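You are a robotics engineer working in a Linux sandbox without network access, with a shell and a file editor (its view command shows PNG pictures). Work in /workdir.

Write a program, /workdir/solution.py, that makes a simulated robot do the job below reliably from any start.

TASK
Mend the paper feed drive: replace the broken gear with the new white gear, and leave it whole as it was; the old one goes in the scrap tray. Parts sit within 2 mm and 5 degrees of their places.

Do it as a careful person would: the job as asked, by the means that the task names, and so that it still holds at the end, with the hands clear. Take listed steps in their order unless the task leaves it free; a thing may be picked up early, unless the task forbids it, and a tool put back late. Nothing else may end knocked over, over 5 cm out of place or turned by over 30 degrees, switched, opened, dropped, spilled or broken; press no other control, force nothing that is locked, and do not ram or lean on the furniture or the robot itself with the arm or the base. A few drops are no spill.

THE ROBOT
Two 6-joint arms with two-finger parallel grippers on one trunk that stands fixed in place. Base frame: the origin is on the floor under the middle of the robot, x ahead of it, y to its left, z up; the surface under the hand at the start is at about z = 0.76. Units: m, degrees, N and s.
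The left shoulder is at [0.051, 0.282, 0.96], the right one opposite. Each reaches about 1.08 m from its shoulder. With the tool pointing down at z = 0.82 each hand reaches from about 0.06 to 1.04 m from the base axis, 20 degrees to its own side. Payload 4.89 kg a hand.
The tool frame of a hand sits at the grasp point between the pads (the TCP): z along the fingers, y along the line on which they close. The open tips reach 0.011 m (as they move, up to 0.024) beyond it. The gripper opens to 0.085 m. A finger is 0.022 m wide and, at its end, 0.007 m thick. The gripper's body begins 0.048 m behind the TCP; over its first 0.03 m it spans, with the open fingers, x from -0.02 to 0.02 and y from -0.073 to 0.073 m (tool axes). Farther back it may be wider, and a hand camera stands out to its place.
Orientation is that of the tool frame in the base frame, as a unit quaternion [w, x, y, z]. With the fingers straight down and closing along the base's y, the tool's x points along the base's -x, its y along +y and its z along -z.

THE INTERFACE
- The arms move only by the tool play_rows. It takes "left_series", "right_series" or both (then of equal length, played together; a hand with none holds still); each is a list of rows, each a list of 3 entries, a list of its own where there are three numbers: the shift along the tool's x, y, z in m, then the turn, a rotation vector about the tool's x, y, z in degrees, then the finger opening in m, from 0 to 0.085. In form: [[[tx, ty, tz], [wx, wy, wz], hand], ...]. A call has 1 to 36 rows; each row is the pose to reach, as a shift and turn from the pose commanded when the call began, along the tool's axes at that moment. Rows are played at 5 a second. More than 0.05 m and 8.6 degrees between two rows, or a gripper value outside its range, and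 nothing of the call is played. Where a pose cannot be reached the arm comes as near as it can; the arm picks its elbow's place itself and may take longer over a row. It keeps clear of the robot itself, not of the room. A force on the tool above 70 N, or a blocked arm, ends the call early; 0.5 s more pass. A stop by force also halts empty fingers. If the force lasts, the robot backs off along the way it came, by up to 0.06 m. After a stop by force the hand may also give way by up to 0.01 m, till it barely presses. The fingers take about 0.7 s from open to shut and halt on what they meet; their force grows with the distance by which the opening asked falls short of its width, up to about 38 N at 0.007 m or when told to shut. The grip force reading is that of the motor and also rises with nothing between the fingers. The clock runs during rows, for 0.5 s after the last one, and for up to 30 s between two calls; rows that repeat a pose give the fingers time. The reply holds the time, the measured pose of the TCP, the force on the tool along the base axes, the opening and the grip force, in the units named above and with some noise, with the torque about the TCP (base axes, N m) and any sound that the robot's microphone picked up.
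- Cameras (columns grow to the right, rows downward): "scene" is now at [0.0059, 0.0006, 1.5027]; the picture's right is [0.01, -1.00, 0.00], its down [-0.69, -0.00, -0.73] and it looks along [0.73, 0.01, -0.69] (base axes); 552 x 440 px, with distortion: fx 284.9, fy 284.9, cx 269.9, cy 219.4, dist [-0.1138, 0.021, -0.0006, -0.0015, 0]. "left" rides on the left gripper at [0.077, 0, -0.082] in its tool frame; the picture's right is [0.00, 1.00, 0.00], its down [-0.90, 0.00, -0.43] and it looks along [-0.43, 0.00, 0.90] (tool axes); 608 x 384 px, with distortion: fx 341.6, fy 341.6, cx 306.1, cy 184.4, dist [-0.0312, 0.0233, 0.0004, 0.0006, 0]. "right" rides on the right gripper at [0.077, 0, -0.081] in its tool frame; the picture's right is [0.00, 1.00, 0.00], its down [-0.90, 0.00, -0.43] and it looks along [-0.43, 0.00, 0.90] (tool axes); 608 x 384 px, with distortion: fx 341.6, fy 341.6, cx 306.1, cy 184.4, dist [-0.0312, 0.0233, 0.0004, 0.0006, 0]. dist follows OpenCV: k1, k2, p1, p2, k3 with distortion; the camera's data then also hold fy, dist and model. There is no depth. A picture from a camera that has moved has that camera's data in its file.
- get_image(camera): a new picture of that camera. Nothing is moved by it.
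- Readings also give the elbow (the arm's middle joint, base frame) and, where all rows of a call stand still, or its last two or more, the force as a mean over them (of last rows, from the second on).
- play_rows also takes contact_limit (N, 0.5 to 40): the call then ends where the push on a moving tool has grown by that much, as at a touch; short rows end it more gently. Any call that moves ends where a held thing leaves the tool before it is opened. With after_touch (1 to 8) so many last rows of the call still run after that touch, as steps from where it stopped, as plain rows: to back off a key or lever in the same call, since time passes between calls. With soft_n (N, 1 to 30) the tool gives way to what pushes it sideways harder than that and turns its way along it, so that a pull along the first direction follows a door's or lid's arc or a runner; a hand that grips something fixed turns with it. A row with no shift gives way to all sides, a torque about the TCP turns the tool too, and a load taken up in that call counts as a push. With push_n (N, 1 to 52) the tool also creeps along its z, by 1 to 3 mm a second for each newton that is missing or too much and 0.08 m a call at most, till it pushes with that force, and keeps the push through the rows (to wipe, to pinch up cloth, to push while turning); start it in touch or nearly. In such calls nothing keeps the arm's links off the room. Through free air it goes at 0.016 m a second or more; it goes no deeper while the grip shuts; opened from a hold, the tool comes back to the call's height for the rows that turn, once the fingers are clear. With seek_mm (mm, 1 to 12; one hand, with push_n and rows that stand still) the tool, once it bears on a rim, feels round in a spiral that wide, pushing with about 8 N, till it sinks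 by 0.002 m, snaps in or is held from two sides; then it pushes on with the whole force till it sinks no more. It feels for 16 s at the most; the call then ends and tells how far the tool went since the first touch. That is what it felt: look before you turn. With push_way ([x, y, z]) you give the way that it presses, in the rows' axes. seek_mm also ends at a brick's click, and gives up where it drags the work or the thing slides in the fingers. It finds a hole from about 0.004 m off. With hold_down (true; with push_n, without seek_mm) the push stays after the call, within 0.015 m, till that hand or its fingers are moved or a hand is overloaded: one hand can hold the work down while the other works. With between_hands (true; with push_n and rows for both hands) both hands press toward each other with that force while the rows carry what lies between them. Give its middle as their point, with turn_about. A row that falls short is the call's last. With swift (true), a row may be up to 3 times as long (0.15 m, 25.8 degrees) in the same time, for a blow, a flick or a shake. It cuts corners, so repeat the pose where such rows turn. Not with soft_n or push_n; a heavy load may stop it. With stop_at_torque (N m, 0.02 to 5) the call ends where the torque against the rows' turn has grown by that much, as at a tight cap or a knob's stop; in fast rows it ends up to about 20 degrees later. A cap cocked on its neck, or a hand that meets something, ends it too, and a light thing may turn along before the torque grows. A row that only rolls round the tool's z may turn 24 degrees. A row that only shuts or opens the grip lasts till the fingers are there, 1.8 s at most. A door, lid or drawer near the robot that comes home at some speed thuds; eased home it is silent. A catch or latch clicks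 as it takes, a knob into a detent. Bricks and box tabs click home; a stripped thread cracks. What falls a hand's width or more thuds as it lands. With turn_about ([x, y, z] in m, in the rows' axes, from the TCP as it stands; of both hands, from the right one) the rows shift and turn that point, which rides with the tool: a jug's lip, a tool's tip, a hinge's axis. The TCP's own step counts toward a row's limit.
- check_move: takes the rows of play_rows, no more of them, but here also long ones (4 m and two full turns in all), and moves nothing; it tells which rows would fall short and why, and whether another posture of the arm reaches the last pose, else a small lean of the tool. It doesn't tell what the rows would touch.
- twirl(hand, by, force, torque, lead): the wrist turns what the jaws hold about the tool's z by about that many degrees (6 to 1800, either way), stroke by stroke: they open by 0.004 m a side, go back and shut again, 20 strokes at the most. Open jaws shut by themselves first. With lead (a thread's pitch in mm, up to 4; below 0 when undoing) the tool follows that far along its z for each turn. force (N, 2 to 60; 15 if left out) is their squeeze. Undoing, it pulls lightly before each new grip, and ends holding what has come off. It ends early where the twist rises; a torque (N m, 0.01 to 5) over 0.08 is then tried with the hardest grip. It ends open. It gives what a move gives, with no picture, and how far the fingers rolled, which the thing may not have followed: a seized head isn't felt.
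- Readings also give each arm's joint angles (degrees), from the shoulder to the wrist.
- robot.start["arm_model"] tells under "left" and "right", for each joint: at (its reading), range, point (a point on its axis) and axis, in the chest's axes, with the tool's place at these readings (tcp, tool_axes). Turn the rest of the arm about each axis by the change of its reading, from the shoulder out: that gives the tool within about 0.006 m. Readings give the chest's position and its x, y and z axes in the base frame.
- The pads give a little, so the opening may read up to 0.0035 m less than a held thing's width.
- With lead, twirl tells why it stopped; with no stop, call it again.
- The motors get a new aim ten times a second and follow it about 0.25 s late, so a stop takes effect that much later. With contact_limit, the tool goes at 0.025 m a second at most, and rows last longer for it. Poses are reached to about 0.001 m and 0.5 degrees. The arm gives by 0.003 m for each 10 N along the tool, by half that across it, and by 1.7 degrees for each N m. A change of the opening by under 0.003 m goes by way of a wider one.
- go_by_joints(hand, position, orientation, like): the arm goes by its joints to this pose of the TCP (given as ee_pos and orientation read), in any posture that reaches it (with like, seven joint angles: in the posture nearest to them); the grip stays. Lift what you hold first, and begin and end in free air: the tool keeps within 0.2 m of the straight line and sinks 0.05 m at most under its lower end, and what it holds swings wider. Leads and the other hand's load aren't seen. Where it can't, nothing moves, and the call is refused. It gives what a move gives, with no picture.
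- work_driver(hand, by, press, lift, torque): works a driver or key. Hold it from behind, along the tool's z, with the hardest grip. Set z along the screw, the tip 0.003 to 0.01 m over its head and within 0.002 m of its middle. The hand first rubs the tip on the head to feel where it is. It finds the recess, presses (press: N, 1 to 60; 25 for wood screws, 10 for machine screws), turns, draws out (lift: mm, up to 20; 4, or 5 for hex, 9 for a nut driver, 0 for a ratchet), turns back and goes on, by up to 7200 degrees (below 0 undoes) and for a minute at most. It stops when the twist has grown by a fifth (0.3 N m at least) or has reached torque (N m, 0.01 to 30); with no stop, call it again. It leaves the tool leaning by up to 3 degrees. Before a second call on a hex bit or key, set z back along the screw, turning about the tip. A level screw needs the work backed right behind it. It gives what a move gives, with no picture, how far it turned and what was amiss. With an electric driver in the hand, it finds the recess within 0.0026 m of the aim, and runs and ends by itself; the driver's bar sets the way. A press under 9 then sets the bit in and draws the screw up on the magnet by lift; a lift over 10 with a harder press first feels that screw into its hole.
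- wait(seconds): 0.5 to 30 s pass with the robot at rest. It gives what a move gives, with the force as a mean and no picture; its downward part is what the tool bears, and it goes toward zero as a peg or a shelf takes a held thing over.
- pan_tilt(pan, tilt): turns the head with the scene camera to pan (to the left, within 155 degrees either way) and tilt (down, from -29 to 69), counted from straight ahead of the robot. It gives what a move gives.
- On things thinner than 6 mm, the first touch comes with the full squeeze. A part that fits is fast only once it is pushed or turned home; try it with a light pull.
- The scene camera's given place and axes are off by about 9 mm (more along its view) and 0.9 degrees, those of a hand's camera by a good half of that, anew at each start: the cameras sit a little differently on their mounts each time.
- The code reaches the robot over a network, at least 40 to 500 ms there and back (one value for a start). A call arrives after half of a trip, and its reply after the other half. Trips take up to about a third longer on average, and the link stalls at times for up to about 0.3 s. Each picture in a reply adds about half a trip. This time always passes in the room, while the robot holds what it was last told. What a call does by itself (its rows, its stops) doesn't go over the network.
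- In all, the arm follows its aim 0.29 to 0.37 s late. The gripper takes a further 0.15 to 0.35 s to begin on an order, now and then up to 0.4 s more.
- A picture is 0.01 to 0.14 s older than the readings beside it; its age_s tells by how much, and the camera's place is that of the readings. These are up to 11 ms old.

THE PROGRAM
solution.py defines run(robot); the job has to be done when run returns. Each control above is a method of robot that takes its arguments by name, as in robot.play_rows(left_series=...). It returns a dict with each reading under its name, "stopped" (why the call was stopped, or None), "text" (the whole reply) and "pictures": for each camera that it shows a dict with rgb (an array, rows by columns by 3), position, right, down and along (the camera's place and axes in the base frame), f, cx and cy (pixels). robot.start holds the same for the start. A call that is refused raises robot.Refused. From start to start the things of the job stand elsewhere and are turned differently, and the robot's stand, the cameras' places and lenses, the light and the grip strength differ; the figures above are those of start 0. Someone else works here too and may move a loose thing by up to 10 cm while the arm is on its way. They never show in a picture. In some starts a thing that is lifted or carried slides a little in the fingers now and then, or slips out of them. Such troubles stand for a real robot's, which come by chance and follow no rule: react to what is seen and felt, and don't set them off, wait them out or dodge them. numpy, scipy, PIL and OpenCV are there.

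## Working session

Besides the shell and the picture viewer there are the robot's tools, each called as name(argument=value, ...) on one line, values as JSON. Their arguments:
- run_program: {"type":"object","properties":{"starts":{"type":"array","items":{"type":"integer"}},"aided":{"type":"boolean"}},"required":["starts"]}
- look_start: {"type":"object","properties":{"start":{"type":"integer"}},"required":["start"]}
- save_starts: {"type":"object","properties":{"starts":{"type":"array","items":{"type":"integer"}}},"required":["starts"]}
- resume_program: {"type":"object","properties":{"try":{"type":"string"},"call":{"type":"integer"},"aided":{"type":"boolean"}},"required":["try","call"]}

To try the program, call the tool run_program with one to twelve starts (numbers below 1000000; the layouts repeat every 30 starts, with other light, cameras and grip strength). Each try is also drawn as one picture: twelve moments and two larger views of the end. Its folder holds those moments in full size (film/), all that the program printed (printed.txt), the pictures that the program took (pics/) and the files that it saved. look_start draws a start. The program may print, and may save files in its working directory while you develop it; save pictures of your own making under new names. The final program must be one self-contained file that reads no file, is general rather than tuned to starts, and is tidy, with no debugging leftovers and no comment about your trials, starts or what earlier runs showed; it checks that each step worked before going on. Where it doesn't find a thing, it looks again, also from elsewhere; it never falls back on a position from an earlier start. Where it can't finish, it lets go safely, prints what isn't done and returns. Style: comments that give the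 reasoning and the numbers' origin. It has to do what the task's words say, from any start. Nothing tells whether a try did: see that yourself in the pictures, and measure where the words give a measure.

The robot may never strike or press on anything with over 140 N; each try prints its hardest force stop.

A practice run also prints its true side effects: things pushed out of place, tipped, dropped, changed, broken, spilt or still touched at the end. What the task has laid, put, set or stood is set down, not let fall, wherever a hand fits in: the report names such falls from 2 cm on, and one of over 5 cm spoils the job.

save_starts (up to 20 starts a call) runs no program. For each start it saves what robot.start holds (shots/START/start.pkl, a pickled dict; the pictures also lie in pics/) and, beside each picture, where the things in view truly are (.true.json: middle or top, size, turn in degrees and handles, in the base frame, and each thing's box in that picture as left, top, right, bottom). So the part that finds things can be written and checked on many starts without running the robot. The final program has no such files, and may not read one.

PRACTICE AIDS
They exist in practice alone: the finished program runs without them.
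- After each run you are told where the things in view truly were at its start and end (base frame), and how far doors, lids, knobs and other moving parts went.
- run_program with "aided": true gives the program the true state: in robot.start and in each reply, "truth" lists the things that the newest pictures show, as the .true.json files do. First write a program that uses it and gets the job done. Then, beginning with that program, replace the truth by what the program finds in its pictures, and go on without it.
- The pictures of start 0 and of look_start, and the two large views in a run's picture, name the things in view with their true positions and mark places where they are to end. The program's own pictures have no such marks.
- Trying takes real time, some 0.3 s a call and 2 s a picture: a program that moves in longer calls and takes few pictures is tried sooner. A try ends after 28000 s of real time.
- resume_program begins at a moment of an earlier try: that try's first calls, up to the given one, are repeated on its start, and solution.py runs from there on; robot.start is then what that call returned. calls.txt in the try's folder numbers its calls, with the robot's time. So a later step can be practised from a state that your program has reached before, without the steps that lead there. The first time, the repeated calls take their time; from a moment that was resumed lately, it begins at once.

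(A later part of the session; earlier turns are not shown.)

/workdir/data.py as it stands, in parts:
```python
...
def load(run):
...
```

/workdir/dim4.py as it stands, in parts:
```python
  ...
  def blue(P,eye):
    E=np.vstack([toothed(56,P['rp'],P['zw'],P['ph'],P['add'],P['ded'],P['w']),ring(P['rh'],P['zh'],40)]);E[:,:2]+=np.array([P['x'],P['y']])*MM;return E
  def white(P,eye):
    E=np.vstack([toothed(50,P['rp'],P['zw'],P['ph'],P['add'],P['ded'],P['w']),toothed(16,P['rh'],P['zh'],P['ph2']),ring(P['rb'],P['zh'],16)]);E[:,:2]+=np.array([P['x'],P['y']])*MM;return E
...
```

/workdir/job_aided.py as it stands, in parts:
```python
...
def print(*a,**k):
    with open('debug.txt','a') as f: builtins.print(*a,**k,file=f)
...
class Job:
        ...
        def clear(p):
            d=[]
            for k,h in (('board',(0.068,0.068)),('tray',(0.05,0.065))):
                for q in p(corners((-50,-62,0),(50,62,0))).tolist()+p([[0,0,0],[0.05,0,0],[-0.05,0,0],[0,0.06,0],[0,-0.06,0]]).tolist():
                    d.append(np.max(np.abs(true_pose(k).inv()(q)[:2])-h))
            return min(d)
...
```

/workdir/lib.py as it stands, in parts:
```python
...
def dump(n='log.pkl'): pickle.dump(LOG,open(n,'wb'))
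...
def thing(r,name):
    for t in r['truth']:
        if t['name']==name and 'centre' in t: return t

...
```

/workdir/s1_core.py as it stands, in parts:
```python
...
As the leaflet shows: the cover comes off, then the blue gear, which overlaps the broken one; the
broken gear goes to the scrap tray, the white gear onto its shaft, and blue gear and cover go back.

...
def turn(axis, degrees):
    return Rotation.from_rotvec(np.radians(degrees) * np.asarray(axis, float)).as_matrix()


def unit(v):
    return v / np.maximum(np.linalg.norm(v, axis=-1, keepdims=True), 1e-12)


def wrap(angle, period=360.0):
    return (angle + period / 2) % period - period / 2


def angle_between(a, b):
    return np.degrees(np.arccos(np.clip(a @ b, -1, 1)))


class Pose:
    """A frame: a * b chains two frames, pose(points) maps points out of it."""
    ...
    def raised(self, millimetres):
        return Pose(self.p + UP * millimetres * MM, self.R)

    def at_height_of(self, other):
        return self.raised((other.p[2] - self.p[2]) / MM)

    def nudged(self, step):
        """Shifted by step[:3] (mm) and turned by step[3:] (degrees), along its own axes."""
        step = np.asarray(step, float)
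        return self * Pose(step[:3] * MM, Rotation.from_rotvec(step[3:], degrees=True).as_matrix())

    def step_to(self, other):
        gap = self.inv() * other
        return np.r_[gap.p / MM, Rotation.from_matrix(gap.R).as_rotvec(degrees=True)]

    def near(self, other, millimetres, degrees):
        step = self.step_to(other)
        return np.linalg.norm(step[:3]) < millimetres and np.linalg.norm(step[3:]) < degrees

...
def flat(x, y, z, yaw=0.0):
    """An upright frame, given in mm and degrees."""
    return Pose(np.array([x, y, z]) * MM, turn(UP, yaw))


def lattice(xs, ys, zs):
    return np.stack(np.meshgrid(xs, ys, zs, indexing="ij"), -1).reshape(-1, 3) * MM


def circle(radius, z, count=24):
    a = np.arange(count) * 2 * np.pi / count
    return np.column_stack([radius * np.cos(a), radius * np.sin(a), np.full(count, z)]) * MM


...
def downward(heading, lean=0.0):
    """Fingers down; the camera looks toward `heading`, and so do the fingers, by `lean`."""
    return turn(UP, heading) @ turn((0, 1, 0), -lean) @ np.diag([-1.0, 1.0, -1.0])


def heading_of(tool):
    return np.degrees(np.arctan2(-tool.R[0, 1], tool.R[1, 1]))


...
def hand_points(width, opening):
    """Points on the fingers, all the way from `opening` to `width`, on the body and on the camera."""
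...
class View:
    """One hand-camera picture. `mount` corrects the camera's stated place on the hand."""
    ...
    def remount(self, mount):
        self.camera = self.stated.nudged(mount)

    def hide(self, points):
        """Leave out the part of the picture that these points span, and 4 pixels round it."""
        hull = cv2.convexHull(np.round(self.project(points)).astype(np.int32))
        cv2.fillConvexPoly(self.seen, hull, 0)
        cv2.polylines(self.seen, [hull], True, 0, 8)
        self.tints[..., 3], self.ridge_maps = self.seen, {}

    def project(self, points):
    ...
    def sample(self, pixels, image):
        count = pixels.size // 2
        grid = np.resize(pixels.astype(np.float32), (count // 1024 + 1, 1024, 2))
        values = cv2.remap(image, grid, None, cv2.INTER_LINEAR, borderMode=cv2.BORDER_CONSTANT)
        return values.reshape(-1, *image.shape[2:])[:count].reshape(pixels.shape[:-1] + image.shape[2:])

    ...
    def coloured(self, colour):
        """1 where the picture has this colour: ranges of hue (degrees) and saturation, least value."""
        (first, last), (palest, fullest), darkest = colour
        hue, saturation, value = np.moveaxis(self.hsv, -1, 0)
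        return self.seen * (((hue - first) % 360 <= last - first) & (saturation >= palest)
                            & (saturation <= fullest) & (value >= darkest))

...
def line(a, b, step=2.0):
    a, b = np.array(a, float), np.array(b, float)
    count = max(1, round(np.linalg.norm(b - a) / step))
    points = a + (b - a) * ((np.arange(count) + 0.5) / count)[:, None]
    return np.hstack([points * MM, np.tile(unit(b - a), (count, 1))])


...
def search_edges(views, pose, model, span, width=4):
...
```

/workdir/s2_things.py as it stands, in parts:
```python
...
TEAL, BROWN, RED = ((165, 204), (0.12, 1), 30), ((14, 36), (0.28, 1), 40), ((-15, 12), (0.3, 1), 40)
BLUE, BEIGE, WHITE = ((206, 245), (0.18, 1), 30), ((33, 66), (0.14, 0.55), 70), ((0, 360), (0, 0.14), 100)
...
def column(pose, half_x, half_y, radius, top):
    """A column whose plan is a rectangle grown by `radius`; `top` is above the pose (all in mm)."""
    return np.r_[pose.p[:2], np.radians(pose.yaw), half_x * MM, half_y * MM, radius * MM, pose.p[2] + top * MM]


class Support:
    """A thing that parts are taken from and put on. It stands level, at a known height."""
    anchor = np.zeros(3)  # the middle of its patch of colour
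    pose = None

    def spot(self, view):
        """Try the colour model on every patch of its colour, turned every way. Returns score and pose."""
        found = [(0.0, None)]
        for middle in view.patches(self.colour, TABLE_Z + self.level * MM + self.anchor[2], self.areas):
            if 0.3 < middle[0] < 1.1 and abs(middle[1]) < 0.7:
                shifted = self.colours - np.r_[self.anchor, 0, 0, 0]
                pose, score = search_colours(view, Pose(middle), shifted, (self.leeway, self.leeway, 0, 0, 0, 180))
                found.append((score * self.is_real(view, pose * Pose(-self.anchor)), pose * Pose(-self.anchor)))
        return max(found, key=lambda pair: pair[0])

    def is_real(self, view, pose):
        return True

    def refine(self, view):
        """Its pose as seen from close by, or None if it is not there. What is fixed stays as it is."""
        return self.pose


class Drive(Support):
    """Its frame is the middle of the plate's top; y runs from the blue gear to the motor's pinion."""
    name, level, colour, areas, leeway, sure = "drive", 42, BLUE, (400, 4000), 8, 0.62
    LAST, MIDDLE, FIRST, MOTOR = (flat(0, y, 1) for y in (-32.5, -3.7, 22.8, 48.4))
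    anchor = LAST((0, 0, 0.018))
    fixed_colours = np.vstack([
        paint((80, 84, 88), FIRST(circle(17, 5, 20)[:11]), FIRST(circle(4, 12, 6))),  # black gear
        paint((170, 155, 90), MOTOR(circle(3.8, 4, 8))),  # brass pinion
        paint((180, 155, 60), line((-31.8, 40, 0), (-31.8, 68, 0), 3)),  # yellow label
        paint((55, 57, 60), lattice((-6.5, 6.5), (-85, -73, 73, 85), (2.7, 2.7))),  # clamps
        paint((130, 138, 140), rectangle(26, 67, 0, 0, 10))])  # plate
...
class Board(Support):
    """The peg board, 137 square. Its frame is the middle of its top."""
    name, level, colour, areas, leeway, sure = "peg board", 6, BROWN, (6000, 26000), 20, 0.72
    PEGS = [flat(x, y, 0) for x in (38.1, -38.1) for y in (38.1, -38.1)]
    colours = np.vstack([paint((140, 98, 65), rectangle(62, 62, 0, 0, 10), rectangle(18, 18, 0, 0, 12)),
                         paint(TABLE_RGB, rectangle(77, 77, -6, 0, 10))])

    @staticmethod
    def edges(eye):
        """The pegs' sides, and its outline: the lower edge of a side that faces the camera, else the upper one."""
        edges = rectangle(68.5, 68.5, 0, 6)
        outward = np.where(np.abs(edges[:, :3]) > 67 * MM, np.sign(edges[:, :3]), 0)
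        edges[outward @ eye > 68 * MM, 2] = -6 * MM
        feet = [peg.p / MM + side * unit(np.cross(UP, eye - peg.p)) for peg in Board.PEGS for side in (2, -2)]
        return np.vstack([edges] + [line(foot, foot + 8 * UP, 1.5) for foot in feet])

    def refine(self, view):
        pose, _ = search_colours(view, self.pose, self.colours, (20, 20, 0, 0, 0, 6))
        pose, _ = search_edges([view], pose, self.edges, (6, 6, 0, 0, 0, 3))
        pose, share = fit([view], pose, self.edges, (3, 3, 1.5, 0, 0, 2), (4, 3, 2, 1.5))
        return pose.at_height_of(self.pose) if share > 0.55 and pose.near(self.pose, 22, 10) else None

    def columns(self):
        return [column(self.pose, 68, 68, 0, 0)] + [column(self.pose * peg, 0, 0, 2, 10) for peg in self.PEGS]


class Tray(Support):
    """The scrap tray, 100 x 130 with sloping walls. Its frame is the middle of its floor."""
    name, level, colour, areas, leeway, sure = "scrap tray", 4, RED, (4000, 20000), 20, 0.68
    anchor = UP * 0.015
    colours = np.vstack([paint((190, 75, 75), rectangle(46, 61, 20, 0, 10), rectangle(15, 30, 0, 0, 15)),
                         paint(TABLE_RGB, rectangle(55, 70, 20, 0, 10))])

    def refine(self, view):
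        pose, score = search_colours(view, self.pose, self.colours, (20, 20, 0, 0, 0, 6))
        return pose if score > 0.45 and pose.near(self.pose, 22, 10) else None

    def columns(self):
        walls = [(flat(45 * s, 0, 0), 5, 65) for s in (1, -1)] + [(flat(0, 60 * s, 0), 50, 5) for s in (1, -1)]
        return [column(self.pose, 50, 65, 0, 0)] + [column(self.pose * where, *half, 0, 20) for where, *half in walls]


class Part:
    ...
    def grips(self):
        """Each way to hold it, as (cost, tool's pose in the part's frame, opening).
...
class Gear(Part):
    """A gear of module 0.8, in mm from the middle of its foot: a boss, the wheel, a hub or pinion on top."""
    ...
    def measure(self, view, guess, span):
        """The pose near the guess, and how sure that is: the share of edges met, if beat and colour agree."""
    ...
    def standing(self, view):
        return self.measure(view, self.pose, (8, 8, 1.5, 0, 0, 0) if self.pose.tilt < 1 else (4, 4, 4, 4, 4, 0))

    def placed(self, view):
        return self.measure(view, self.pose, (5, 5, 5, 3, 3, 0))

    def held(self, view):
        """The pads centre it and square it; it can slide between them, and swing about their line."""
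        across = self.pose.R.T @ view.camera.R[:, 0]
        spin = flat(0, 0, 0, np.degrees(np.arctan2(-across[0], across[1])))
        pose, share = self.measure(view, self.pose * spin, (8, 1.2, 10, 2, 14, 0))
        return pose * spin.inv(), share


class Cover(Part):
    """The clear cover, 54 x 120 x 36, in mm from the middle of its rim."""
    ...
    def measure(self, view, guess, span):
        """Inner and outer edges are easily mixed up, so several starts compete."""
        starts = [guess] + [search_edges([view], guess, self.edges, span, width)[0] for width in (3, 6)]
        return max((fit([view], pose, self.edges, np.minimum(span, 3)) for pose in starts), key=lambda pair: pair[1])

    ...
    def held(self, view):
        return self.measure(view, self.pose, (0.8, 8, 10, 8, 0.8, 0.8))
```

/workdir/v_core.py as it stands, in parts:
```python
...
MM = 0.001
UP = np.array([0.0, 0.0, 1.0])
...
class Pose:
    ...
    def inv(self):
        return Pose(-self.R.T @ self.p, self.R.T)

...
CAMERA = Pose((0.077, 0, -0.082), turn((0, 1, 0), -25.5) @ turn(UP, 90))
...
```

```bash
cd /workdir && sed -i 's/edges = rectangle(68.5, 68.5, 0, 6)/edges = rectangle(68.7, 68.7, 0, 6)/; s/(3, 3, 1.5, 0, 0, 2), (4, 3, 2, 1.5))/(3, 3, 1, 0, 0, 2), (4, 3, 2, 1.5))/' s2_things.py
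cat > s3_arm.py <<'E'


# ---------------------------------------------------------------- the arms

class Setback(Exception):
    """A step did not go as planned; the transfer goes on from a fresh look."""


class Stuck(Exception):
    """Nothing more can be tried."""


def rise(points, columns, beside, over):
    """How far the points must rise to be `over` above all columns that are nearer than `beside` (all in mm)."""
    x, y, yaw, half_x, half_y, radius, top = columns.T
    dx, dy = points[:, :1] - x, points[:, 1:2] - y
    gap = np.hypot(np.maximum(np.abs(dx * np.cos(yaw) + dy * np.sin(yaw)) - half_x, 0),
                   np.maximum(np.abs(dy * np.cos(yaw) - dx * np.sin(yaw)) - half_y, 0)) - radius
    return np.max((top - points[:, 2:]) / MM + over, where=gap < beside * MM, initial=0)


def between(start, goal, step):
    """Poses on the straight way, at most `step` mm and 8 degrees apart. The heading never passes 180."""
    spin = start.step_to(goal)[3:]
    if abs(heading_of(goal) - heading_of(start)) > 180:
        spin = spin - 360 * unit(spin)
    count = int(max(np.linalg.norm(goal.p - start.p) / MM / step, np.linalg.norm(spin) / 8)) + 1
    return [Pose(start.p + k * (goal.p - start.p), start.R @ turn(spin, k)) for k in np.arange(1, count + 1) / count]


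class Arm:
    """One arm. `aim` is the pose last commanded and `pose` the one measured; widths are in mm."""

    def __init__(self, robot, side):
        self.robot, self.side, self.sign = robot, side, 1 if side == "left" else -1
        self.note(robot.start)
        self.aim, self.opening = self.pose, 85
        self.mount, self.calibrated = np.zeros(6), False
        self.load, self.in_hand, self.heard = None, None, ""

    def note(self, reply):
        w, x, y, z = reply[self.side + "_orientation"]
        self.pose = Pose(reply[self.side + "_ee_pos"], Rotation.from_quat([x, y, z, w]).as_matrix())
        self.width = reply[self.side + "_grip_width"] / MM

    def reaches(self, tool):
        """From the arm model: upper arm and forearm span 0.817 m; 0.012 m is kept in hand.

        The wrist's joints lie 0.242 m behind the TCP, 0.133 m beside the arm's plane and 0.1 m apart."""
        wrist = tool.p - 0.242 * tool.R[:, 2] - (0.06, 0.42 * self.sign, 0.96)
        bearing = np.arctan2(wrist[1], wrist[0]) + self.sign * np.arcsin(min(1, 0.133 / np.hypot(*wrist[:2])))
        out = np.array([np.cos(bearing), np.sin(bearing), 0])
        joint = wrist - 0.1 * unit(np.cross(tool.R[:, 2], np.cross(UP, out)))
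        return np.hypot(joint @ out, joint[2]) < 0.817 - 0.012 and abs(heading_of(tool)) < 137

    def points(self, opening):
        """The hand, on its way from its present width to `opening`, and its load, in the tool frame."""
        if self.load:
            return np.vstack([hand_points(self.width, self.width), self.in_hand(self.load.outline)])
        return hand_points(min(self.width, opening), max(self.width, opening))

    def height_over(self, tool):
        return (self.pose.p[2] - tool.p[2]) / MM

    def look(self):
        return View(self.robot.get_image(camera=self.side)["pictures"][self.side], self.width, self.mount)

    def play(self, poses, **options):
        """One call of play_rows. Returns whether all of it was played."""
        steps = [self.aim.step_to(pose) for pose in poses]
        rows = [[(step[:3] * MM).tolist(), step[3:].tolist(), self.opening * MM] for step in steps]
        reply = self.robot.play_rows(**{self.side + "_series": rows}, **options)
        self.note(reply)
        self.heard += "".join(line for line in reply["text"].splitlines() if line.startswith("heard"))
        done = not reply["stopped"] and "out of reach" not in reply["text"]
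        self.aim = poses[-1] if done and "push_n" not in options else self.pose
        if self.load:
            part, part.pose = self.load, self.pose * self.in_hand
            if self.width < part.width - 5 or "left the tool" in reply["text"]:
                self.load, part.lost = None, True
                raise Setback(f"the {part.name} slipped out of the fingers")
        return done

    def move(self, *goals, step=30, rest=1, **options):
        """Through the goals in rows of `step` mm, then `rest` rows to settle. Returns whether it got there."""
        goals = [self.aim, *goals]
        poses = [pose for start, goal in zip(goals, goals[1:]) for pose in between(start, goal, step)]
        poses += goals[-1:] * rest
        return all(self.play(poses[i:i + 36], **options) for i in range(0, len(poses), 36))

    def align(self, tolerance):
        """The joints stick and slip by a millimetre or two: take most of what is left as the aim's error."""
        goal = self.aim
        for _ in range(3):
            if self.pose.near(goal, tolerance, 0.7):
                break
            self.aim = goal.nudged(0.7 * goal.step_to(self.pose))
            self.move(goal, step=2)

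    def spread(self, opening):
        self.opening = opening
        self.move(rest=3)
E
cat > s4_job.py <<'E'


# ---------------------------------------------------------------- the job

HOVER = 44  # mm above a seat: 14 over the tallest shaft, and near enough to make out the teeth
SURE = 0.5  # share of its edges that a part must show; wrong fits stay below that
# Table points to look at, the likeliest first: together they cover all that the arms reach.
LOOKOUTS = [(0.8, 0.3), (0.8, -0.3), (0.82, 0.03), (0.62, 0.15), (0.62, -0.15), (0.8, 0.5), (0.8, -0.5)]


class Goal(namedtuple("Goal", "support seats pin push leeway click", defaults=[""])):
    """Where a part is to go: any of the `seats`, given as (cost, pose in the support's frame).

    `pin` is the height of the shaft or posts that it slides down, `push` the force that seats it,
    `leeway` how far it may be off: sideways and in height (mm), and in tilt (degrees)."""

    def holds(self, pose):
        gaps = [(self.support.pose * seat).inv() * pose for _, seat in self.seats]
        return any(np.all(np.abs([np.hypot(*gap.p[:2]) / MM, gap.p[2] / MM, gap.tilt]) < self.leeway) for gap in gaps)


def spun(cost, seat, extra=0):
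    """A gear's seat at every turn; any but the given one costs `extra`."""
    return [(cost + extra * (spin != 0), seat * flat(0, 0, 0, spin)) for spin in Gear.spins]


def backed(tool):
    return tool.nudged((0, 0, -HOVER, 0, 0, 0))


class Job:
    def __init__(self, robot):
        self.arms = [Arm(robot, "left"), Arm(robot, "right")]
        self.arm, self.random = self.arms[1], np.random.default_rng(0)
        self.supports = self.drive, self.board, self.tray = Drive(), Board(), Tray()
        self.parts = self.cover, self.blue, self.broken, self.white = (
            Cover(), Gear("blue gear", BLUE, 56, 13.2, 18, 27),
            Gear("broken gear", BEIGE, 50, 6.8, 11.7, 22), Gear("white gear", WHITE, 50, 6.8, 11.7, 22))
        self.overviews = []

    # ------------------------------------------------------------ getting about

    def columns(self, without=None, floor=0):
        """All that is known to stand on the table, which counts as `floor` mm higher than it is."""
        things = [*self.supports, *(part for part in self.parts if part is not without and not part.lost)]
        return np.array([column(Pose(UP * TABLE_Z), 2000, 2000, 0, floor)]
                        + [each for thing in things if thing.pose for each in thing.columns()])

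    def travel(self, goal, opening=85):
        """To the goal, over whatever is in the way. A load goes low and slowly, so that a fall is short."""
        arm = self.arm
        step, floor = (20, 32) if arm.load else (40, 70)
        way, points = [arm.aim] + between(arm.aim, goal, step), arm.points(opening)
        columns = self.columns(arm.load, floor)
        needs = np.array([rise(pose(points), columns, 15, 14) for pose in way])
        along = np.array([np.hypot(*(pose.p - arm.aim.p)[:2]) / MM for pose in way])
        lifts = np.max(needs - np.abs(along[:, None] - along), axis=1)
        arm.opening = 0 if arm.load else opening
        if not arm.move(*map(Pose.raised, way, lifts), goal, step=1.2 * step, rest=2):
            raise Setback(f"the {arm.side} arm did not get through")

    def park(self):
        self.travel(Pose((0.5, 0.5 * self.arm.sign, 1.08), downward(0)))

    def use(self, arm):
        """Only one arm is over the table at a time."""
        if arm is not self.arm:
            self.park()
            self.arm = arm
        if self.drive.pose and not arm.calibrated:
            self.calibrate()

    def viewpoint(self, arm, point, distance, heading):
        """A pose from which the arm's camera looks at the point, with the least lean; None if there is none."""
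        columns = self.columns(arm.load, (point[2] - TABLE_Z) / MM + 30)
        for lean in range(0, 45, 5):
            R = downward(heading * arm.sign, lean)
            tool = Pose(point - R @ CAMERA(UP * distance), R)
            tool = tool.raised(rise(tool(arm.points(85)), columns, 25, 20))
            if arm.reaches(tool):
                return tool
        return None

    def look_at(self, point, distance, headings=(0,)):
        """Views of the point from those headings that can be reached, by the arm that reaches more of them."""
        arms = [self.arm] + [arm for arm in self.arms if arm is not self.arm and not self.arm.load]
        self.use(max(arms, key=lambda arm: sum(bool(self.viewpoint(arm, point, distance, h)) for h in headings)))
        views = []
        for tool in filter(None, [self.viewpoint(self.arm, point, distance, heading) for heading in headings]):
            self.travel(tool)
            views.append(self.arm.look())
        return views

    def look_around(self, near):
        """One view after another: round the point `near` first, then all over the table."""
        for point in [near[:2]] * (near is not None) + LOOKOUTS if near is not None else LOOKOUTS:
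            yield from self.look_at(np.array([*point, TABLE_Z]), 0.36)

    # ------------------------------------------------------------ finding things

    def survey(self):
        """Find drive, board and tray; the drive's parts are at their seats, the white gear on a peg."""
        left, right = self.arms
        for arm, point in ((right, LOOKOUTS[1]), (left, LOOKOUTS[0]), (left, LOOKOUTS[2])):
            self.use(arm)
            self.travel(self.viewpoint(arm, np.array([*point, TABLE_Z]), 0.5, 0))
            self.overviews.append(arm.look())
        self.locate(self.drive, self.overviews)
        self.cover.pose = self.drive.pose
        self.use(self.arm)
        self.cover.pose = self.drive.pose
        self.blue.pose, self.broken.pose = self.drive.pose * Drive.LAST, self.drive.pose * Drive.MIDDLE
        for view in self.overviews[1:]:
            view.remount(left.mount)
        self.locate(self.tray, self.overviews)
        view = self.locate(self.board, self.overviews)
        whiteness, pegs = view.coloured(WHITE), [self.board.pose * peg for peg in Board.PEGS]
        self.white.pose = max(pegs, key=lambda peg: view.sample(view.project(peg(circle(12, 12))), whiteness).sum())

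    def locate(self, support, views=()):
        """Find a support, in the views at hand or in new ones; a doubtful find gets a closer look."""
        def best(views):
            return max([(0, None, None)] + [(*support.spot(view), view) for view in views], key=lambda find: find[0])

        more = self.look_around(support.pose and support.pose.p)
        while views is not None:
            score, pose, view = best(views)
            if 0.4 < score < support.sure:
                score, pose, view = best(self.look_at(pose.p, 0.28))
            if score >= support.sure:
                self.shift(support, pose)
                return view
            views = next(([view] for view in more), None)
        raise Stuck(f"the {support.name} is not to be seen")

    def shift(self, support, pose):
        """Take a support's new pose, turned as little as its symmetry allows; what stands on it goes along."""
        if support.pose:
            turned = pose.yaw - support.pose.yaw
            pose = pose * flat(0, 0, 0, wrap(turned, support.symmetry) - turned)
            for part in self.parts:
                if part.pose and part is not self.arm.load and support.bears(part):
                    part.pose = pose * support.pose.inv() * part.pose
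        support.pose = pose

    def calibrate(self):
        """The camera's stated place is some 5 mm off, too much for a 4 mm shaft; the drive serves as a gauge."""
        arm, whole = self.arm, not self.blue.pose or self.drive.bears(self.blue)
        for headings in ((0, -45, -90, -125), (-110, -70, -25, 20, 60)):
            views = []
            for tool in filter(None, [self.viewpoint(arm, self.drive.pose.p, 0.19, each) for each in headings]):
                self.travel(tool)
                views.append(arm.look())
            if len(views) > 1:
                mount, pose, share = self.drive.calibrate(views, Drive.colours if whole else Drive.fixed_colours)
                if share > 0.6:
                    arm.mount, arm.calibrated, self.drive.pose = mount, True, pose
                    return
        raise Stuck(f"the {arm.side} camera cannot make out the drive")

    def find(self, part):
        """Look for a part that is not where it was: each thing like it gets a close look from two sides."""
        for view in self.look_around(part.pose.p):
            for guess in part.glimpses(view):
                views = self.look_at(guess.p, part.range, (0, -70))
                pose, share = part.identify(views, guess) if views else (None, 0)
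                if share > SURE:
                    part.pose, part.lost = pose, False
                    return
        raise Stuck(f"the {part.name} is not to be seen")

    # ------------------------------------------------------------ planning

    def bare_table(self, part):
        """The goal of standing free on the table, near the drive, with room for the fingers."""
        columns, seats = self.columns(part), []
        patch = lattice(np.linspace(-55, 55, 12), np.linspace(-75, 75, 16), 1)
        masks = [view.coloured(TEAL) for view in self.overviews]
        for x, y in ((x, y) for x in range(-210, 1, 15) for y in range(-345, 346, 15)):
            seat = flat(x, y, -Drive.level)
            points = (self.drive.pose * seat)(patch)
            if not rise(points, columns, 4, 0):
                bare = np.max([view.sample(view.project(points), mask) for view, mask in zip(self.overviews, masks)], 0)
                if bare.mean() > 0.92:
                    seats.append((np.hypot(x, y) / 50 + 2 * bool(rise(points, columns, 18, 0)), seat))
        return Goal(self.drive, sorted(seats, key=lambda seat: seat[0])[:60], 0, 4, (30, 5, 45))

    def seat_for(self, arm, goal, grip, points, columns, heading):
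        """The cheapest of the goal's seats for a part in this grip, and its cost; turning the wrist costs."""
        choices = []
        for cost, seat in goal.seats:
            tool = goal.support.pose * seat * grip
            choices.append((cost + abs(heading_of(tool) - heading) / 45 + self.strain(arm, tool), tool, seat))
        for cost, tool, seat in sorted(choices, key=lambda choice: choice[0]):
            if self.fits(arm, tool, points, columns):
                return cost, seat
        return np.inf, None

    @staticmethod
    def strain(arm, tool):
        """A hand works best with its camera to its own side: that leaves it the most reach over the drive."""
        return abs(heading_of(tool) + 90 * arm.sign) / 90

    @staticmethod
    def fits(arm, tool, points, columns):
        """Can the arm work at this pose without touching anything, and leave it both upward and backward?"""
        return (angle_between(tool.R[:, 2], -UP) < 41 and all(map(arm.reaches, (tool, tool.raised(HOVER), backed(tool))))
                and not rise(tool(points), columns, 1.5, 1))

    def plan(self, part, goal, whim):
        """The cheapest (arm, grip, opening) that suits both ends, or None. `whim` adds chance to the costs."""
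        columns, best, least = self.columns(part), None, np.inf
        choices = [(cost + 6 * (arm is not self.arm) + self.strain(arm, part.pose * grip) + whim * self.random.random(),
                    arm, grip, opening) for cost, grip, opening in part.grips() for arm in self.arms]
        for cost, arm, grip, opening in sorted(choices, key=lambda choice: choice[0]):
            if cost + min((seat[0] for seat in goal.seats), default=np.inf) >= least:
                break
            tool, points = part.pose * grip, hand_points(part.width, opening)
            if self.fits(arm, tool, points, columns):
                cost += self.seat_for(arm, goal, grip, points, columns, heading_of(tool))[0]
                if cost < least:
                    best, least = (arm, grip, opening), cost
        return best

    # ------------------------------------------------------------ handling

    def bring(self, part, goal):
        """Take the part to the goal and see it there, whatever goes amiss on the way."""
        set_down = False
        for attempt in range(12):
            try:
                if part.lost:
                    self.find(part)
                if set_down and goal.holds(part.pose):
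                    return
                set_down = False
                if not self.arm.load:
                    self.take(part, goal, whim=attempt // 2)
                set_down = self.put(part, goal)
            except Setback as setback:
                print(f"Going on from a fresh look: {setback}.")
        raise Stuck(f"the {part.name} would not go to its place")

    def take(self, part, goal, whim):
        """Where no grip suits the goal too, one is taken that will do for a change of grip on the table."""
        plan = self.plan(part, goal, whim) or self.plan(part, self.bare_table(part), whim)
        if not plan:
            raise Stuck(f"there is no way to grip the {part.name}")
        arm, grip, opening = plan
        self.use(arm)
        self.travel(backed(part.pose * grip), opening)
        arm.align(3)
        expected = part.pose
        self.sight(part, part.standing)
        if part.lost or not part.pose.near(expected, 5, 5):
            raise Setback(f"the {part.name} has moved")
        tool = part.pose * grip
        if arm.move(backed(tool), tool, step=5, contact_limit=10):
            arm.align(1.4)
            arm.spread(0)
        if abs(arm.width - part.width) > 3 or arm.opening:
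            arm.spread(opening)
            arm.move(backed(arm.aim), step=8)
            raise Setback(f"the fingers did not get round the {part.name}")
        # The pads draw it to their middle. The first 12 mm are slow: the cover unsnaps, a gear leaves its mesh.
        arm.load, arm.in_hand, arm.release = part, arm.pose.inv() * part.pose, opening
        arm.in_hand.p[1] = grip.inv().p[1]
        if not (arm.move(arm.aim.raised(12), step=3, rest=0) and arm.move(arm.aim.raised(HOVER - 12), step=8)):
            self.let_go()
            raise Setback(f"the {part.name} would not come up")

    def sight(self, part, measure):
        pose, share = measure(self.arm.look())
        part.pose, part.lost = (pose, False) if share > SURE else (part.pose, True)

    def check_grip(self):
        """See whether the load has slid in the fingers. Returns the view.

        A small difference is as likely to be the picture's error as the grip's, so it counts half."""
        arm, view = self.arm, self.arm.look()
        pose, share = arm.load.held(view)
        if share > SURE:
            step = arm.load.pose.step_to(pose)
            arm.in_hand = arm.in_hand.nudged(step / 2 if pose.near(arm.load.pose, 2.5, 2.5) else step)
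            arm.load.pose = arm.pose * arm.in_hand
        return view

    def put(self, part, goal):
        """Set the load down at the goal or, if its grip rules that out, on the table. Returns whether at the goal."""
        arm, wanted = self.arm, goal
        situation = (arm.in_hand.inv(), hand_points(part.width, arm.release), self.columns(part, -2), heading_of(arm.aim))
        seat = self.seat_for(arm, goal, *situation)[1]
        if not seat:
            goal = self.bare_table(part)
            seat = self.seat_for(arm, goal, *situation)[1]
        if not seat:
            raise Stuck(f"there is nowhere to set the {part.name} down")
        self.travel((goal.support.pose * seat * arm.in_hand.inv()).raised(HOVER))
        arm.align(3)
        view = self.check_grip()
        for gear in self.parts[1:]:
            view.hide(gear.pose(gear.outline))
        pose = goal.support.refine(view)
        if not pose:
            self.locate(goal.support)
            raise Setback(f"the {goal.support.name} has moved")
        self.shift(goal.support, pose)
        self.lower(goal.support.pose * seat, goal)
        self.let_go()
        self.sight(part, part.placed)
        return goal is wanted

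    def lower(self, place, goal):
        """Down by touch. What stops on top of its shaft or posts is felt into place, in a 4 mm spiral."""
        arm, part = self.arm, self.arm.load
        tool, arm.heard = place * arm.in_hand.inv(), ""
        free = arm.move(tool.at_height_of(arm.aim), tool.raised(goal.pin + 5), step=4, rest=2, contact_limit=5)
        if free:
            arm.align(1 if goal.pin else 3)
            free = arm.move(tool.raised(goal.pin - 12), step=1.5, contact_limit=goal.push)
        if goal.pin and not free and arm.height_over(tool) > goal.pin - 4:
            arm.move(rest=3, push_n=10, seek_mm=4, push_way=(-arm.aim.R[2]).tolist())
        if goal.pin and (arm.height_over(tool) > 1 or goal.click not in arm.heard):
            arm.move(arm.aim.at_height_of(tool).raised(-goal.push / 3 - 1), step=3, contact_limit=goal.push + 2)
        if abs(arm.height_over(tool)) > 2:
            self.check_grip()
        if not goal.holds(part.pose) or goal.click not in arm.heard and not self.holds_fast():
            arm.move(arm.aim.at_height_of(tool).raised(HOVER), step=5)
            raise Setback(f"the {part.name} did not go home")

    def holds_fast(self):
        """A light pull: what has snapped in does not come along."""
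        arm = self.arm
        seated = arm.pose
        arm.move(arm.aim.raised(10), step=0.5, contact_limit=3)
        return arm.height_over(seated) < 1

    def let_go(self):
        arm, self.arm.load = self.arm, None
        arm.spread(arm.release)
        arm.move(backed(arm.aim), step=8, rest=2)

    # ------------------------------------------------------------ the repair

    def steps(self):
        """Each step as (what it is, part, goal); a goal is worked out only when its turn has come."""
        drive, exact = self.drive, (3, 2.5, 4)
        yield self.cover, self.bare_table(self.cover)
        pegs = [peg for peg in Board.PEGS if not (self.board.pose * peg).near(self.white.pose, 30, 181)]
        costs = [np.linalg.norm((self.board.pose * peg).p - drive.pose.p) / 0.1 for peg in pegs]
        yield self.blue, Goal(self.board, sum(map(spun, costs, pegs), []), 10, 6, (5, 3, 5))
        yield self.broken, Goal(self.tray, spun(0, Pose()), 0, 4, (30, 15, 181))
        yield self.white, Goal(drive, spun(0, Drive.MIDDLE), 24.5, 6, exact)
        yield self.blue, Goal(drive, spun(0, Drive.LAST, extra=4), 30, 6, exact)
        yield self.cover, Goal(drive, [(0, Pose())], 7, 15, exact, "snap")

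    def withdraw(self):
        """Hands clear. A part still in the fingers is set down first: on bare table, else right below."""
        part = self.arm.load
        try:
            if part:
                self.put(part, self.bare_table(part))
        except (Setback, Stuck):
            if self.arm.load:
                self.arm.move(self.arm.aim.raised((TABLE_Z - part.pose.p[2]) / MM - 12), step=3, contact_limit=4)
                self.let_go()
        self.park()


def run(robot):
    job = Job(robot)
    to_do = ["take the cover off", "take the blue gear off", "scrap the broken gear",
             "fit the white gear", "refit the blue gear", "refit the cover"]
    try:
        job.survey()
        for part, goal in job.steps():
            job.bring(part, goal)
            print(f"Done: {to_do.pop(0)}.")
    except (Setback, Stuck, robot.Refused) as trouble:
        print(f"Stopping, because {trouble}. Not done: {', '.join(to_do)}.")
    try:
        job.withdraw()
    except (Setback, robot.Refused) as trouble:
        print(f"The hand is not clear of the bench, because {trouble}.")
E
python3 - <<'E'
s=open('s2_things.py').read()
s=s.replace('''    pose = None

    def spot''','''    pose = None

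    def bears(self, part):
        return bool(np.all(np.abs(self.pose.inv()(part.pose.p)) < np.array(self.extent) * MM))

    def spot''')
s=s.replace('''name, level, colour, areas, leeway, sure = "drive", 42, BLUE, (400, 4000), 8, 0.62''','''name, level, extent, symmetry = "drive", 42, (35, 77, 10), 360
    colour, areas, leeway, sure = BLUE, (400, 4000), 8, 0.62''')
s=s.replace('''name, level, colour, areas, leeway, sure = "peg board", 6, BROWN, (6000, 26000), 20, 0.72''','''name, level, extent, symmetry = "peg board", 6, (68, 68, 10), 90
    colour, areas, leeway, sure = BROWN, (6000, 26000), 20, 0.72''')
s=s.replace('''name, level, colour, areas, leeway, sure = "scrap tray", 4, RED, (4000, 20000), 20, 0.68''','''name, level, extent, symmetry = "scrap tray", 4, (45, 60, 25), 180
    colour, areas, leeway, sure = RED, (4000, 20000), 20, 0.68''')
s=s.replace('''        return self.measure(view, self.pose, (8, 8, 1.5, 0, 0, 0) if self.pose.tilt < 1 else (4, 4, 4, 4, 4, 0))

    def placed(self, view):
        return self.measure(view, self.pose, (5, 5, 5, 3, 3, 0))''','''        if self.pose.tilt > 0.1:
            return self.measure(view, self.pose, (5, 5, 4, 4, 4, 0))
        pose, share = self.measure(view, self.pose, (8, 8, 1.5, 0, 0, 0))
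        return pose.at_height_of(self.pose), share

    def placed(self, view):
        return self.measure(view, self.pose, (5, 5, 5, 3, 3, 0))''')
s+='''
    range = 0.2

    def glimpses(self, view):
        start = flat(*self.pose.p[:2] / MM, TABLE_Z / MM, self.pose.yaw)
        return [search_edges([view], start, self.edges, (120, 120, 0, 0, 0, 20), 4)[0]]

    def identify(self, views, guess):
        return self.measure(views[-1], guess, (12, 12, 0, 0, 0, 8))
'''
open('s2_things.py','w').write(s)
E
```

```text
(no output)
```

```bash
cd /workdir && python3 - <<'E'
def sub(f,*pairs):
    s=open(f).read()
    for a,b in pairs:
        assert s.count(a)==1,(f,a,s.count(a))
        s=s.replace(a,b)
    open(f,'w').write(s)
sub('s3_arm.py',
('''    def reaches(self, tool):
        """From the arm model: upper arm and forearm span 0.817 m; 0.012 m is kept in hand.
''','''    def reaches(self, tool, slack=0):
        """From the arm model: upper arm and forearm span 817 mm, of which 14 less `slack` are kept in hand.
'''),
("return np.hypot(joint @ out, joint[2]) < 0.817 - 0.012 and abs(heading_of(tool)) < 137","return np.hypot(joint @ out, joint[2]) / MM < 817 - 14 + slack and abs(heading_of(tool)) < 137 + slack"),
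('''        self.width = reply[self.side + "_grip_width"] / MM
''','''        self.width, self.pull = reply[self.side + "_grip_width"] / MM, -reply[self.side + "_ft_force"][2]
'''),
('self.load, self.in_hand, self.heard = None, None, ""','self.load, self.in_hand, self.release, self.heard = None, None, 85, ""'))
sub('s4_job.py',
("for point in [near[:2]] * (near is not None) + LOOKOUTS if near is not None else LOOKOUTS:","for point in ([near.p[:2]] if near else []) + LOOKOUTS:"),
("round the point `near` first","round the pose `near` first"),
("self.look_around(support.pose and support.pose.p)","self.look_around(support.pose)"),
("self.look_around(part.pose.p)","self.look_around(part.pose)"),
('''        self.cover.pose = self.drive.pose
        self.use(self.arm)
        self.cover.pose = self.drive.pose
        self.blue.pose, self.broken.pose = self.drive.pose * Drive.LAST, self.drive.pose * Drive.MIDDLE
''','''        for part, seat in ((self.cover, Pose()), (self.blue, Drive.LAST), (self.broken, Drive.MIDDLE)):
            part.pose = self.drive.pose * seat
        self.use(self.arm)
'''),
("arm, whole = self.arm, not self.blue.pose or self.drive.bears(self.blue)","arm, colours = self.arm, Drive.colours if self.drive.bears(self.blue) else Drive.fixed_colours"),
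("self.drive.calibrate(views, Drive.colours if whole else Drive.fixed_colours)","self.drive.calibrate(views, colours)"),
('''                    arm.mount, arm.calibrated, self.drive.pose = mount, True, pose
''','''                    arm.mount, arm.calibrated = mount, True
                    self.shift(self.drive, pose)
'''),
("def seat_for(self, arm, goal, grip, points, columns, heading):","def seat_for(self, arm, goal, grip, points, columns, heading, slack=0):"),
('''            if self.fits(arm, tool, points, columns):
                return cost, seat''','''            if self.fits(arm, tool, points, columns, slack):
                return cost, seat'''),
("def fits(arm, tool, points, columns):","def fits(arm, tool, points, columns, slack=0):"),
('''        return (angle_between(tool.R[:, 2], -UP) < 41 and all(map(arm.reaches, (tool, tool.raised(HOVER), backed(tool))))
                and not rise(tool(points), columns, 1.5, 1))''','''        return (angle_between(tool.R[:, 2], -UP) < 41 + slack
                and all(arm.reaches(pose, slack) for pose in (tool, tool.raised(HOVER), backed(tool)))
                and not rise(tool(points), columns, 1.5 - slack / 2, 1 - slack))'''),
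('''        situation = (arm.in_hand.inv(), hand_points(part.width, arm.release), self.columns(part, -2), heading_of(arm.aim))
''','''        # The slack keeps a grip that is a little off its plan from ruling out the planned seat.
        situation = arm.in_hand.inv(), hand_points(part.width, arm.release), self.columns(part), heading_of(arm.aim), 4
'''),
('''        arm.load, arm.in_hand, arm.release = part, arm.pose.inv() * part.pose, opening
        arm.in_hand.p[1] = grip.inv().p[1]
''','''        arm.load, arm.release = part, opening
        arm.in_hand = Pose(arm.pose.inv()(part.pose.p) * (1, 0, 1), grip.R.T)
'''),
('''        self.lower(goal.support.pose * seat, goal)
        self.let_go()
        self.sight(part, part.placed)
''','''        place = goal.support.pose * seat
        self.lower(place, goal)
        self.let_go()
        self.sight(part, part.placed)
        if part.pose.tilt < 2.5 and abs(part.pose.p[2] - place.p[2]) < 2 * MM:
            part.pose = flat(*part.pose.p / MM, part.pose.yaw).at_height_of(place)
'''),
("arm.move(arm.aim.at_height_of(tool).raised(-goal.push / 3 - 1), step=3, contact_limit=goal.push + 2)","arm.move(arm.aim.at_height_of(tool).raised(-goal.push / 2), step=3, contact_limit=1.5 * goal.push)"),
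('''        arm = self.arm
        seated = arm.pose
        arm.move(arm.aim.raised(10), step=0.5, contact_limit=3)
        return arm.height_over(seated) < 1
''','''        arm, seated = self.arm, self.arm.pose
        for _ in range(20):
            if arm.pull > 3 or arm.height_over(seated) > 2:
                break
            arm.move(arm.aim.raised(0.6), rest=2)
        return arm.pull > 3
'''),
("(30, 15, 181)","(50, 25, 181)"),
('''                print(f"Going on from a fresh look: {setback}.")
''','''                print(f"Going on from a fresh look: {setback}.")
            except Stuck:
                if part.lost or self.arm.load or goal.click or not goal.holds(part.pose):
                    raise
                return  # It fell where it was to go, and cannot be gripped again.
'''),
)
E
cat > s9_debug.py <<'E'

# ================================================================ development only
import builtins, pickle, time, traceback
np.set_printoptions(suppress=True, linewidth=220, precision=1, floatmode='fixed')
LOG=[]; TRUTH={}; STATE=dict(n=0,job=None,calls=0)
NAMES={'cover':'clear gear cover','blue gear':'blue gear','broken gear':'broken gear','white gear':'white gear','peg board':'gear peg board','scrap tray':'scrap tray'}
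def dbg(*a):
    with open('debug.txt','a') as f: builtins.print(*a,file=f)
def print(*a):
    dbg('##',*a)
    if not a[0].startswith('Done'): builtins.print(*a)
def true_err(name,pose):
    t=TRUTH.get(NAMES.get(name))
    if not t or not pose: return ''
    h={'cover':18,'blue gear':13.5,'broken gear':11,'white gear':11}.get(name,0)
    e=(pose((0,0,h*MM))-t['centre'])/MM
    return 'err %s true tilt %s yaw %s'%(e if h else e[:2],t['tilt'],t['yaw']+90)
def ps(p): return 'None' if not p else '%s yaw %.1f tilt %.1f'%(p.p/MM,p.yaw,p.tilt)
class Spy:
    def __init__(s,robot): s.r=robot; s.start=robot.start; s.Refused=robot.Refused
    def play_rows(s,**k):
        STATE['calls']+=1; r=s.r.play_rows(**k); STATE['reply']=r; return r
    def get_image(s,camera):
        STATE['calls']+=1; r=s.r.get_image(camera=camera); STATE['n']+=1
        for t in r.get('truth') or []:
            if 'centre' in t: TRUTH[t['name']]=t
        job=STATE['job']; arm=job.arm
        LOG.append(dict(n=STATE['n'],side=camera,w=arm.width,mount=arm.mount,pic={k:v for k,v in r['pictures'][camera].items() if k!='rgb'},truth=r.get('truth'),
            by=[f.name for f in traceback.extract_stack()[-7:-2]],
            poses={t.name:(t.pose.p,t.pose.R) for t in job.parts+job.supports if t.pose},after={}))
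        return r
def wrap_method(cls,name,after):
    f=getattr(cls,name)
    def g(self,*a,**k):
        t=time.process_time(); r=f(self,*a,**k); after(self,r,time.process_time()-t,*a,**k); return r
    setattr(cls,name,g)
def _play(arm,r,t,poses,**o):
    R=STATE['reply']
    extra=[l[:70] for l in R['text'].split('\n') if not l.startswith(('left_','right_','chest','head','time_s','left joints','right joints'))]
    dbg('   ',STATE['calls'],arm.side[0],traceback.extract_stack()[-5].name,traceback.extract_stack()[-6].name,'t%.0f'%R['time_s'],len(poses),arm.pose.p/MM,'h%.0f'%heading_of(arm.pose),'e',(arm.pose.p-poses[-1].p)/MM,'F',np.array(R[arm.side+'_ft_force']),'w%.1f'%arm.width,*extra)
wrap_method(Arm,'play',_play)
def _measure(kind):
    def f(self,r,t,*a):
        pose,share=r
        if LOG and pose: LOG[-1]['after'][self.name]=(pose.p,pose.R,share)
        dbg('  pic',STATE['n'],kind,self.name,ps(pose),'share %.2f'%share,'step',self.pose.step_to(pose) if pose else '',true_err(self.name,pose),'%.1fs'%t)
    return f
for c in (Gear,Cover):
    for k in ('standing','placed','held','identify'):
        if hasattr(c,k): wrap_method(c,k,_measure(k))
    if hasattr(c,'glimpses'): wrap_method(c,'glimpses',lambda s,r,t,*a:dbg('  pic',STATE['n'],'glimpses',s.name,[(g.p/MM).round().tolist() for g in r],TRUTH.get(NAMES[s.name],{}).get('centre'),'%.1fs'%t))
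for c in (Board,Tray): wrap_method(c,'refine',lambda s,r,t,*a:dbg('  pic',STATE['n'],'refine',s.name,ps(r),s.pose.step_to(r) if r else '',true_err(s.name,r)))
wrap_method(Support,'spot',lambda s,r,t,*a:dbg('  spot',s.name,'%.2f'%r[0],ps(r[1]),true_err(s.name,r[1])))
wrap_method(Drive,'calibrate',lambda s,r,t,v,c:dbg('  CAL',len(v),r[0],ps(r[1]),'share %.2f'%r[2],'%.1fs'%t))
wrap_method(Job,'plan',lambda s,r,t,part,*a:dbg('PLAN',part.name,'none' if not r else (r[0].side,'h%.0f'%heading_of(part.pose*r[1]),'lean%.0f'%angle_between(r[1].R[:,2],-UP),r[1].p/MM,r[2]),'%.1fs'%t))
wrap_method(Job,'__init__',lambda s,r,t,*a:STATE.update(job=s))
_run=run
def run(robot):
    try: _run(Spy(robot))
    finally: pickle.dump(LOG,open('log.pkl','wb'))
E
cat > build.sh <<'E'
#!/bin/bash
cd /workdir; cat s1_core.py s2_things.py > vis2.py; cat s1_core.py s2_things.py s3_arm.py s4_job.py > final.py
cat final.py "$@" > solution.py; python3 -c "import solution"
E
chmod +x build.sh; ./build.sh s9_debug.py
```

```text
(no output)
```

run_program(starts=[0], aided=true)

```text
start 0: the program ran to its end; ended at 211 s after 98 calls; force stops 0; side effects: none; picture: runs/018_start0/film.png
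truly, at the start (base frame, m): black gear middle [0.79, 0.043, 0.81], turned -90.0 degrees; white gear middle [0.672, 0.172, 0.777], turned -71.0 degrees; blue gear middle [0.79, -0.012, 0.816], turned -90.0 degrees; clear gear cover middle [0.79, 0.02, 0.82], turned -90.0 degrees; broken gear middle [0.79, 0.016, 0.814], turned -90.0 degrees; scrap tray top [0.721, -0.245, 0.764], turned -92.0 degrees; scrap tray middle [0.721, -0.245, 0.772], turned -92.0 degrees; gear peg board middle [0.695, 0.22, 0.768], turned -71.0 degrees
truly, at the end (base frame, m): black gear middle [0.79, 0.043, 0.81], turned -90.0 degrees; white gear middle [0.79, 0.016, 0.814], turned -75.0 degrees; blue gear middle [0.79, -0.013, 0.816], turned -78.0 degrees; clear gear cover middle [0.79, 0.02, 0.82], turned -90.0 degrees; broken gear middle [0.722, -0.238, 0.775], turned -106.0 degrees; scrap tray top [0.721, -0.245, 0.764], turned -92.0 degrees
```

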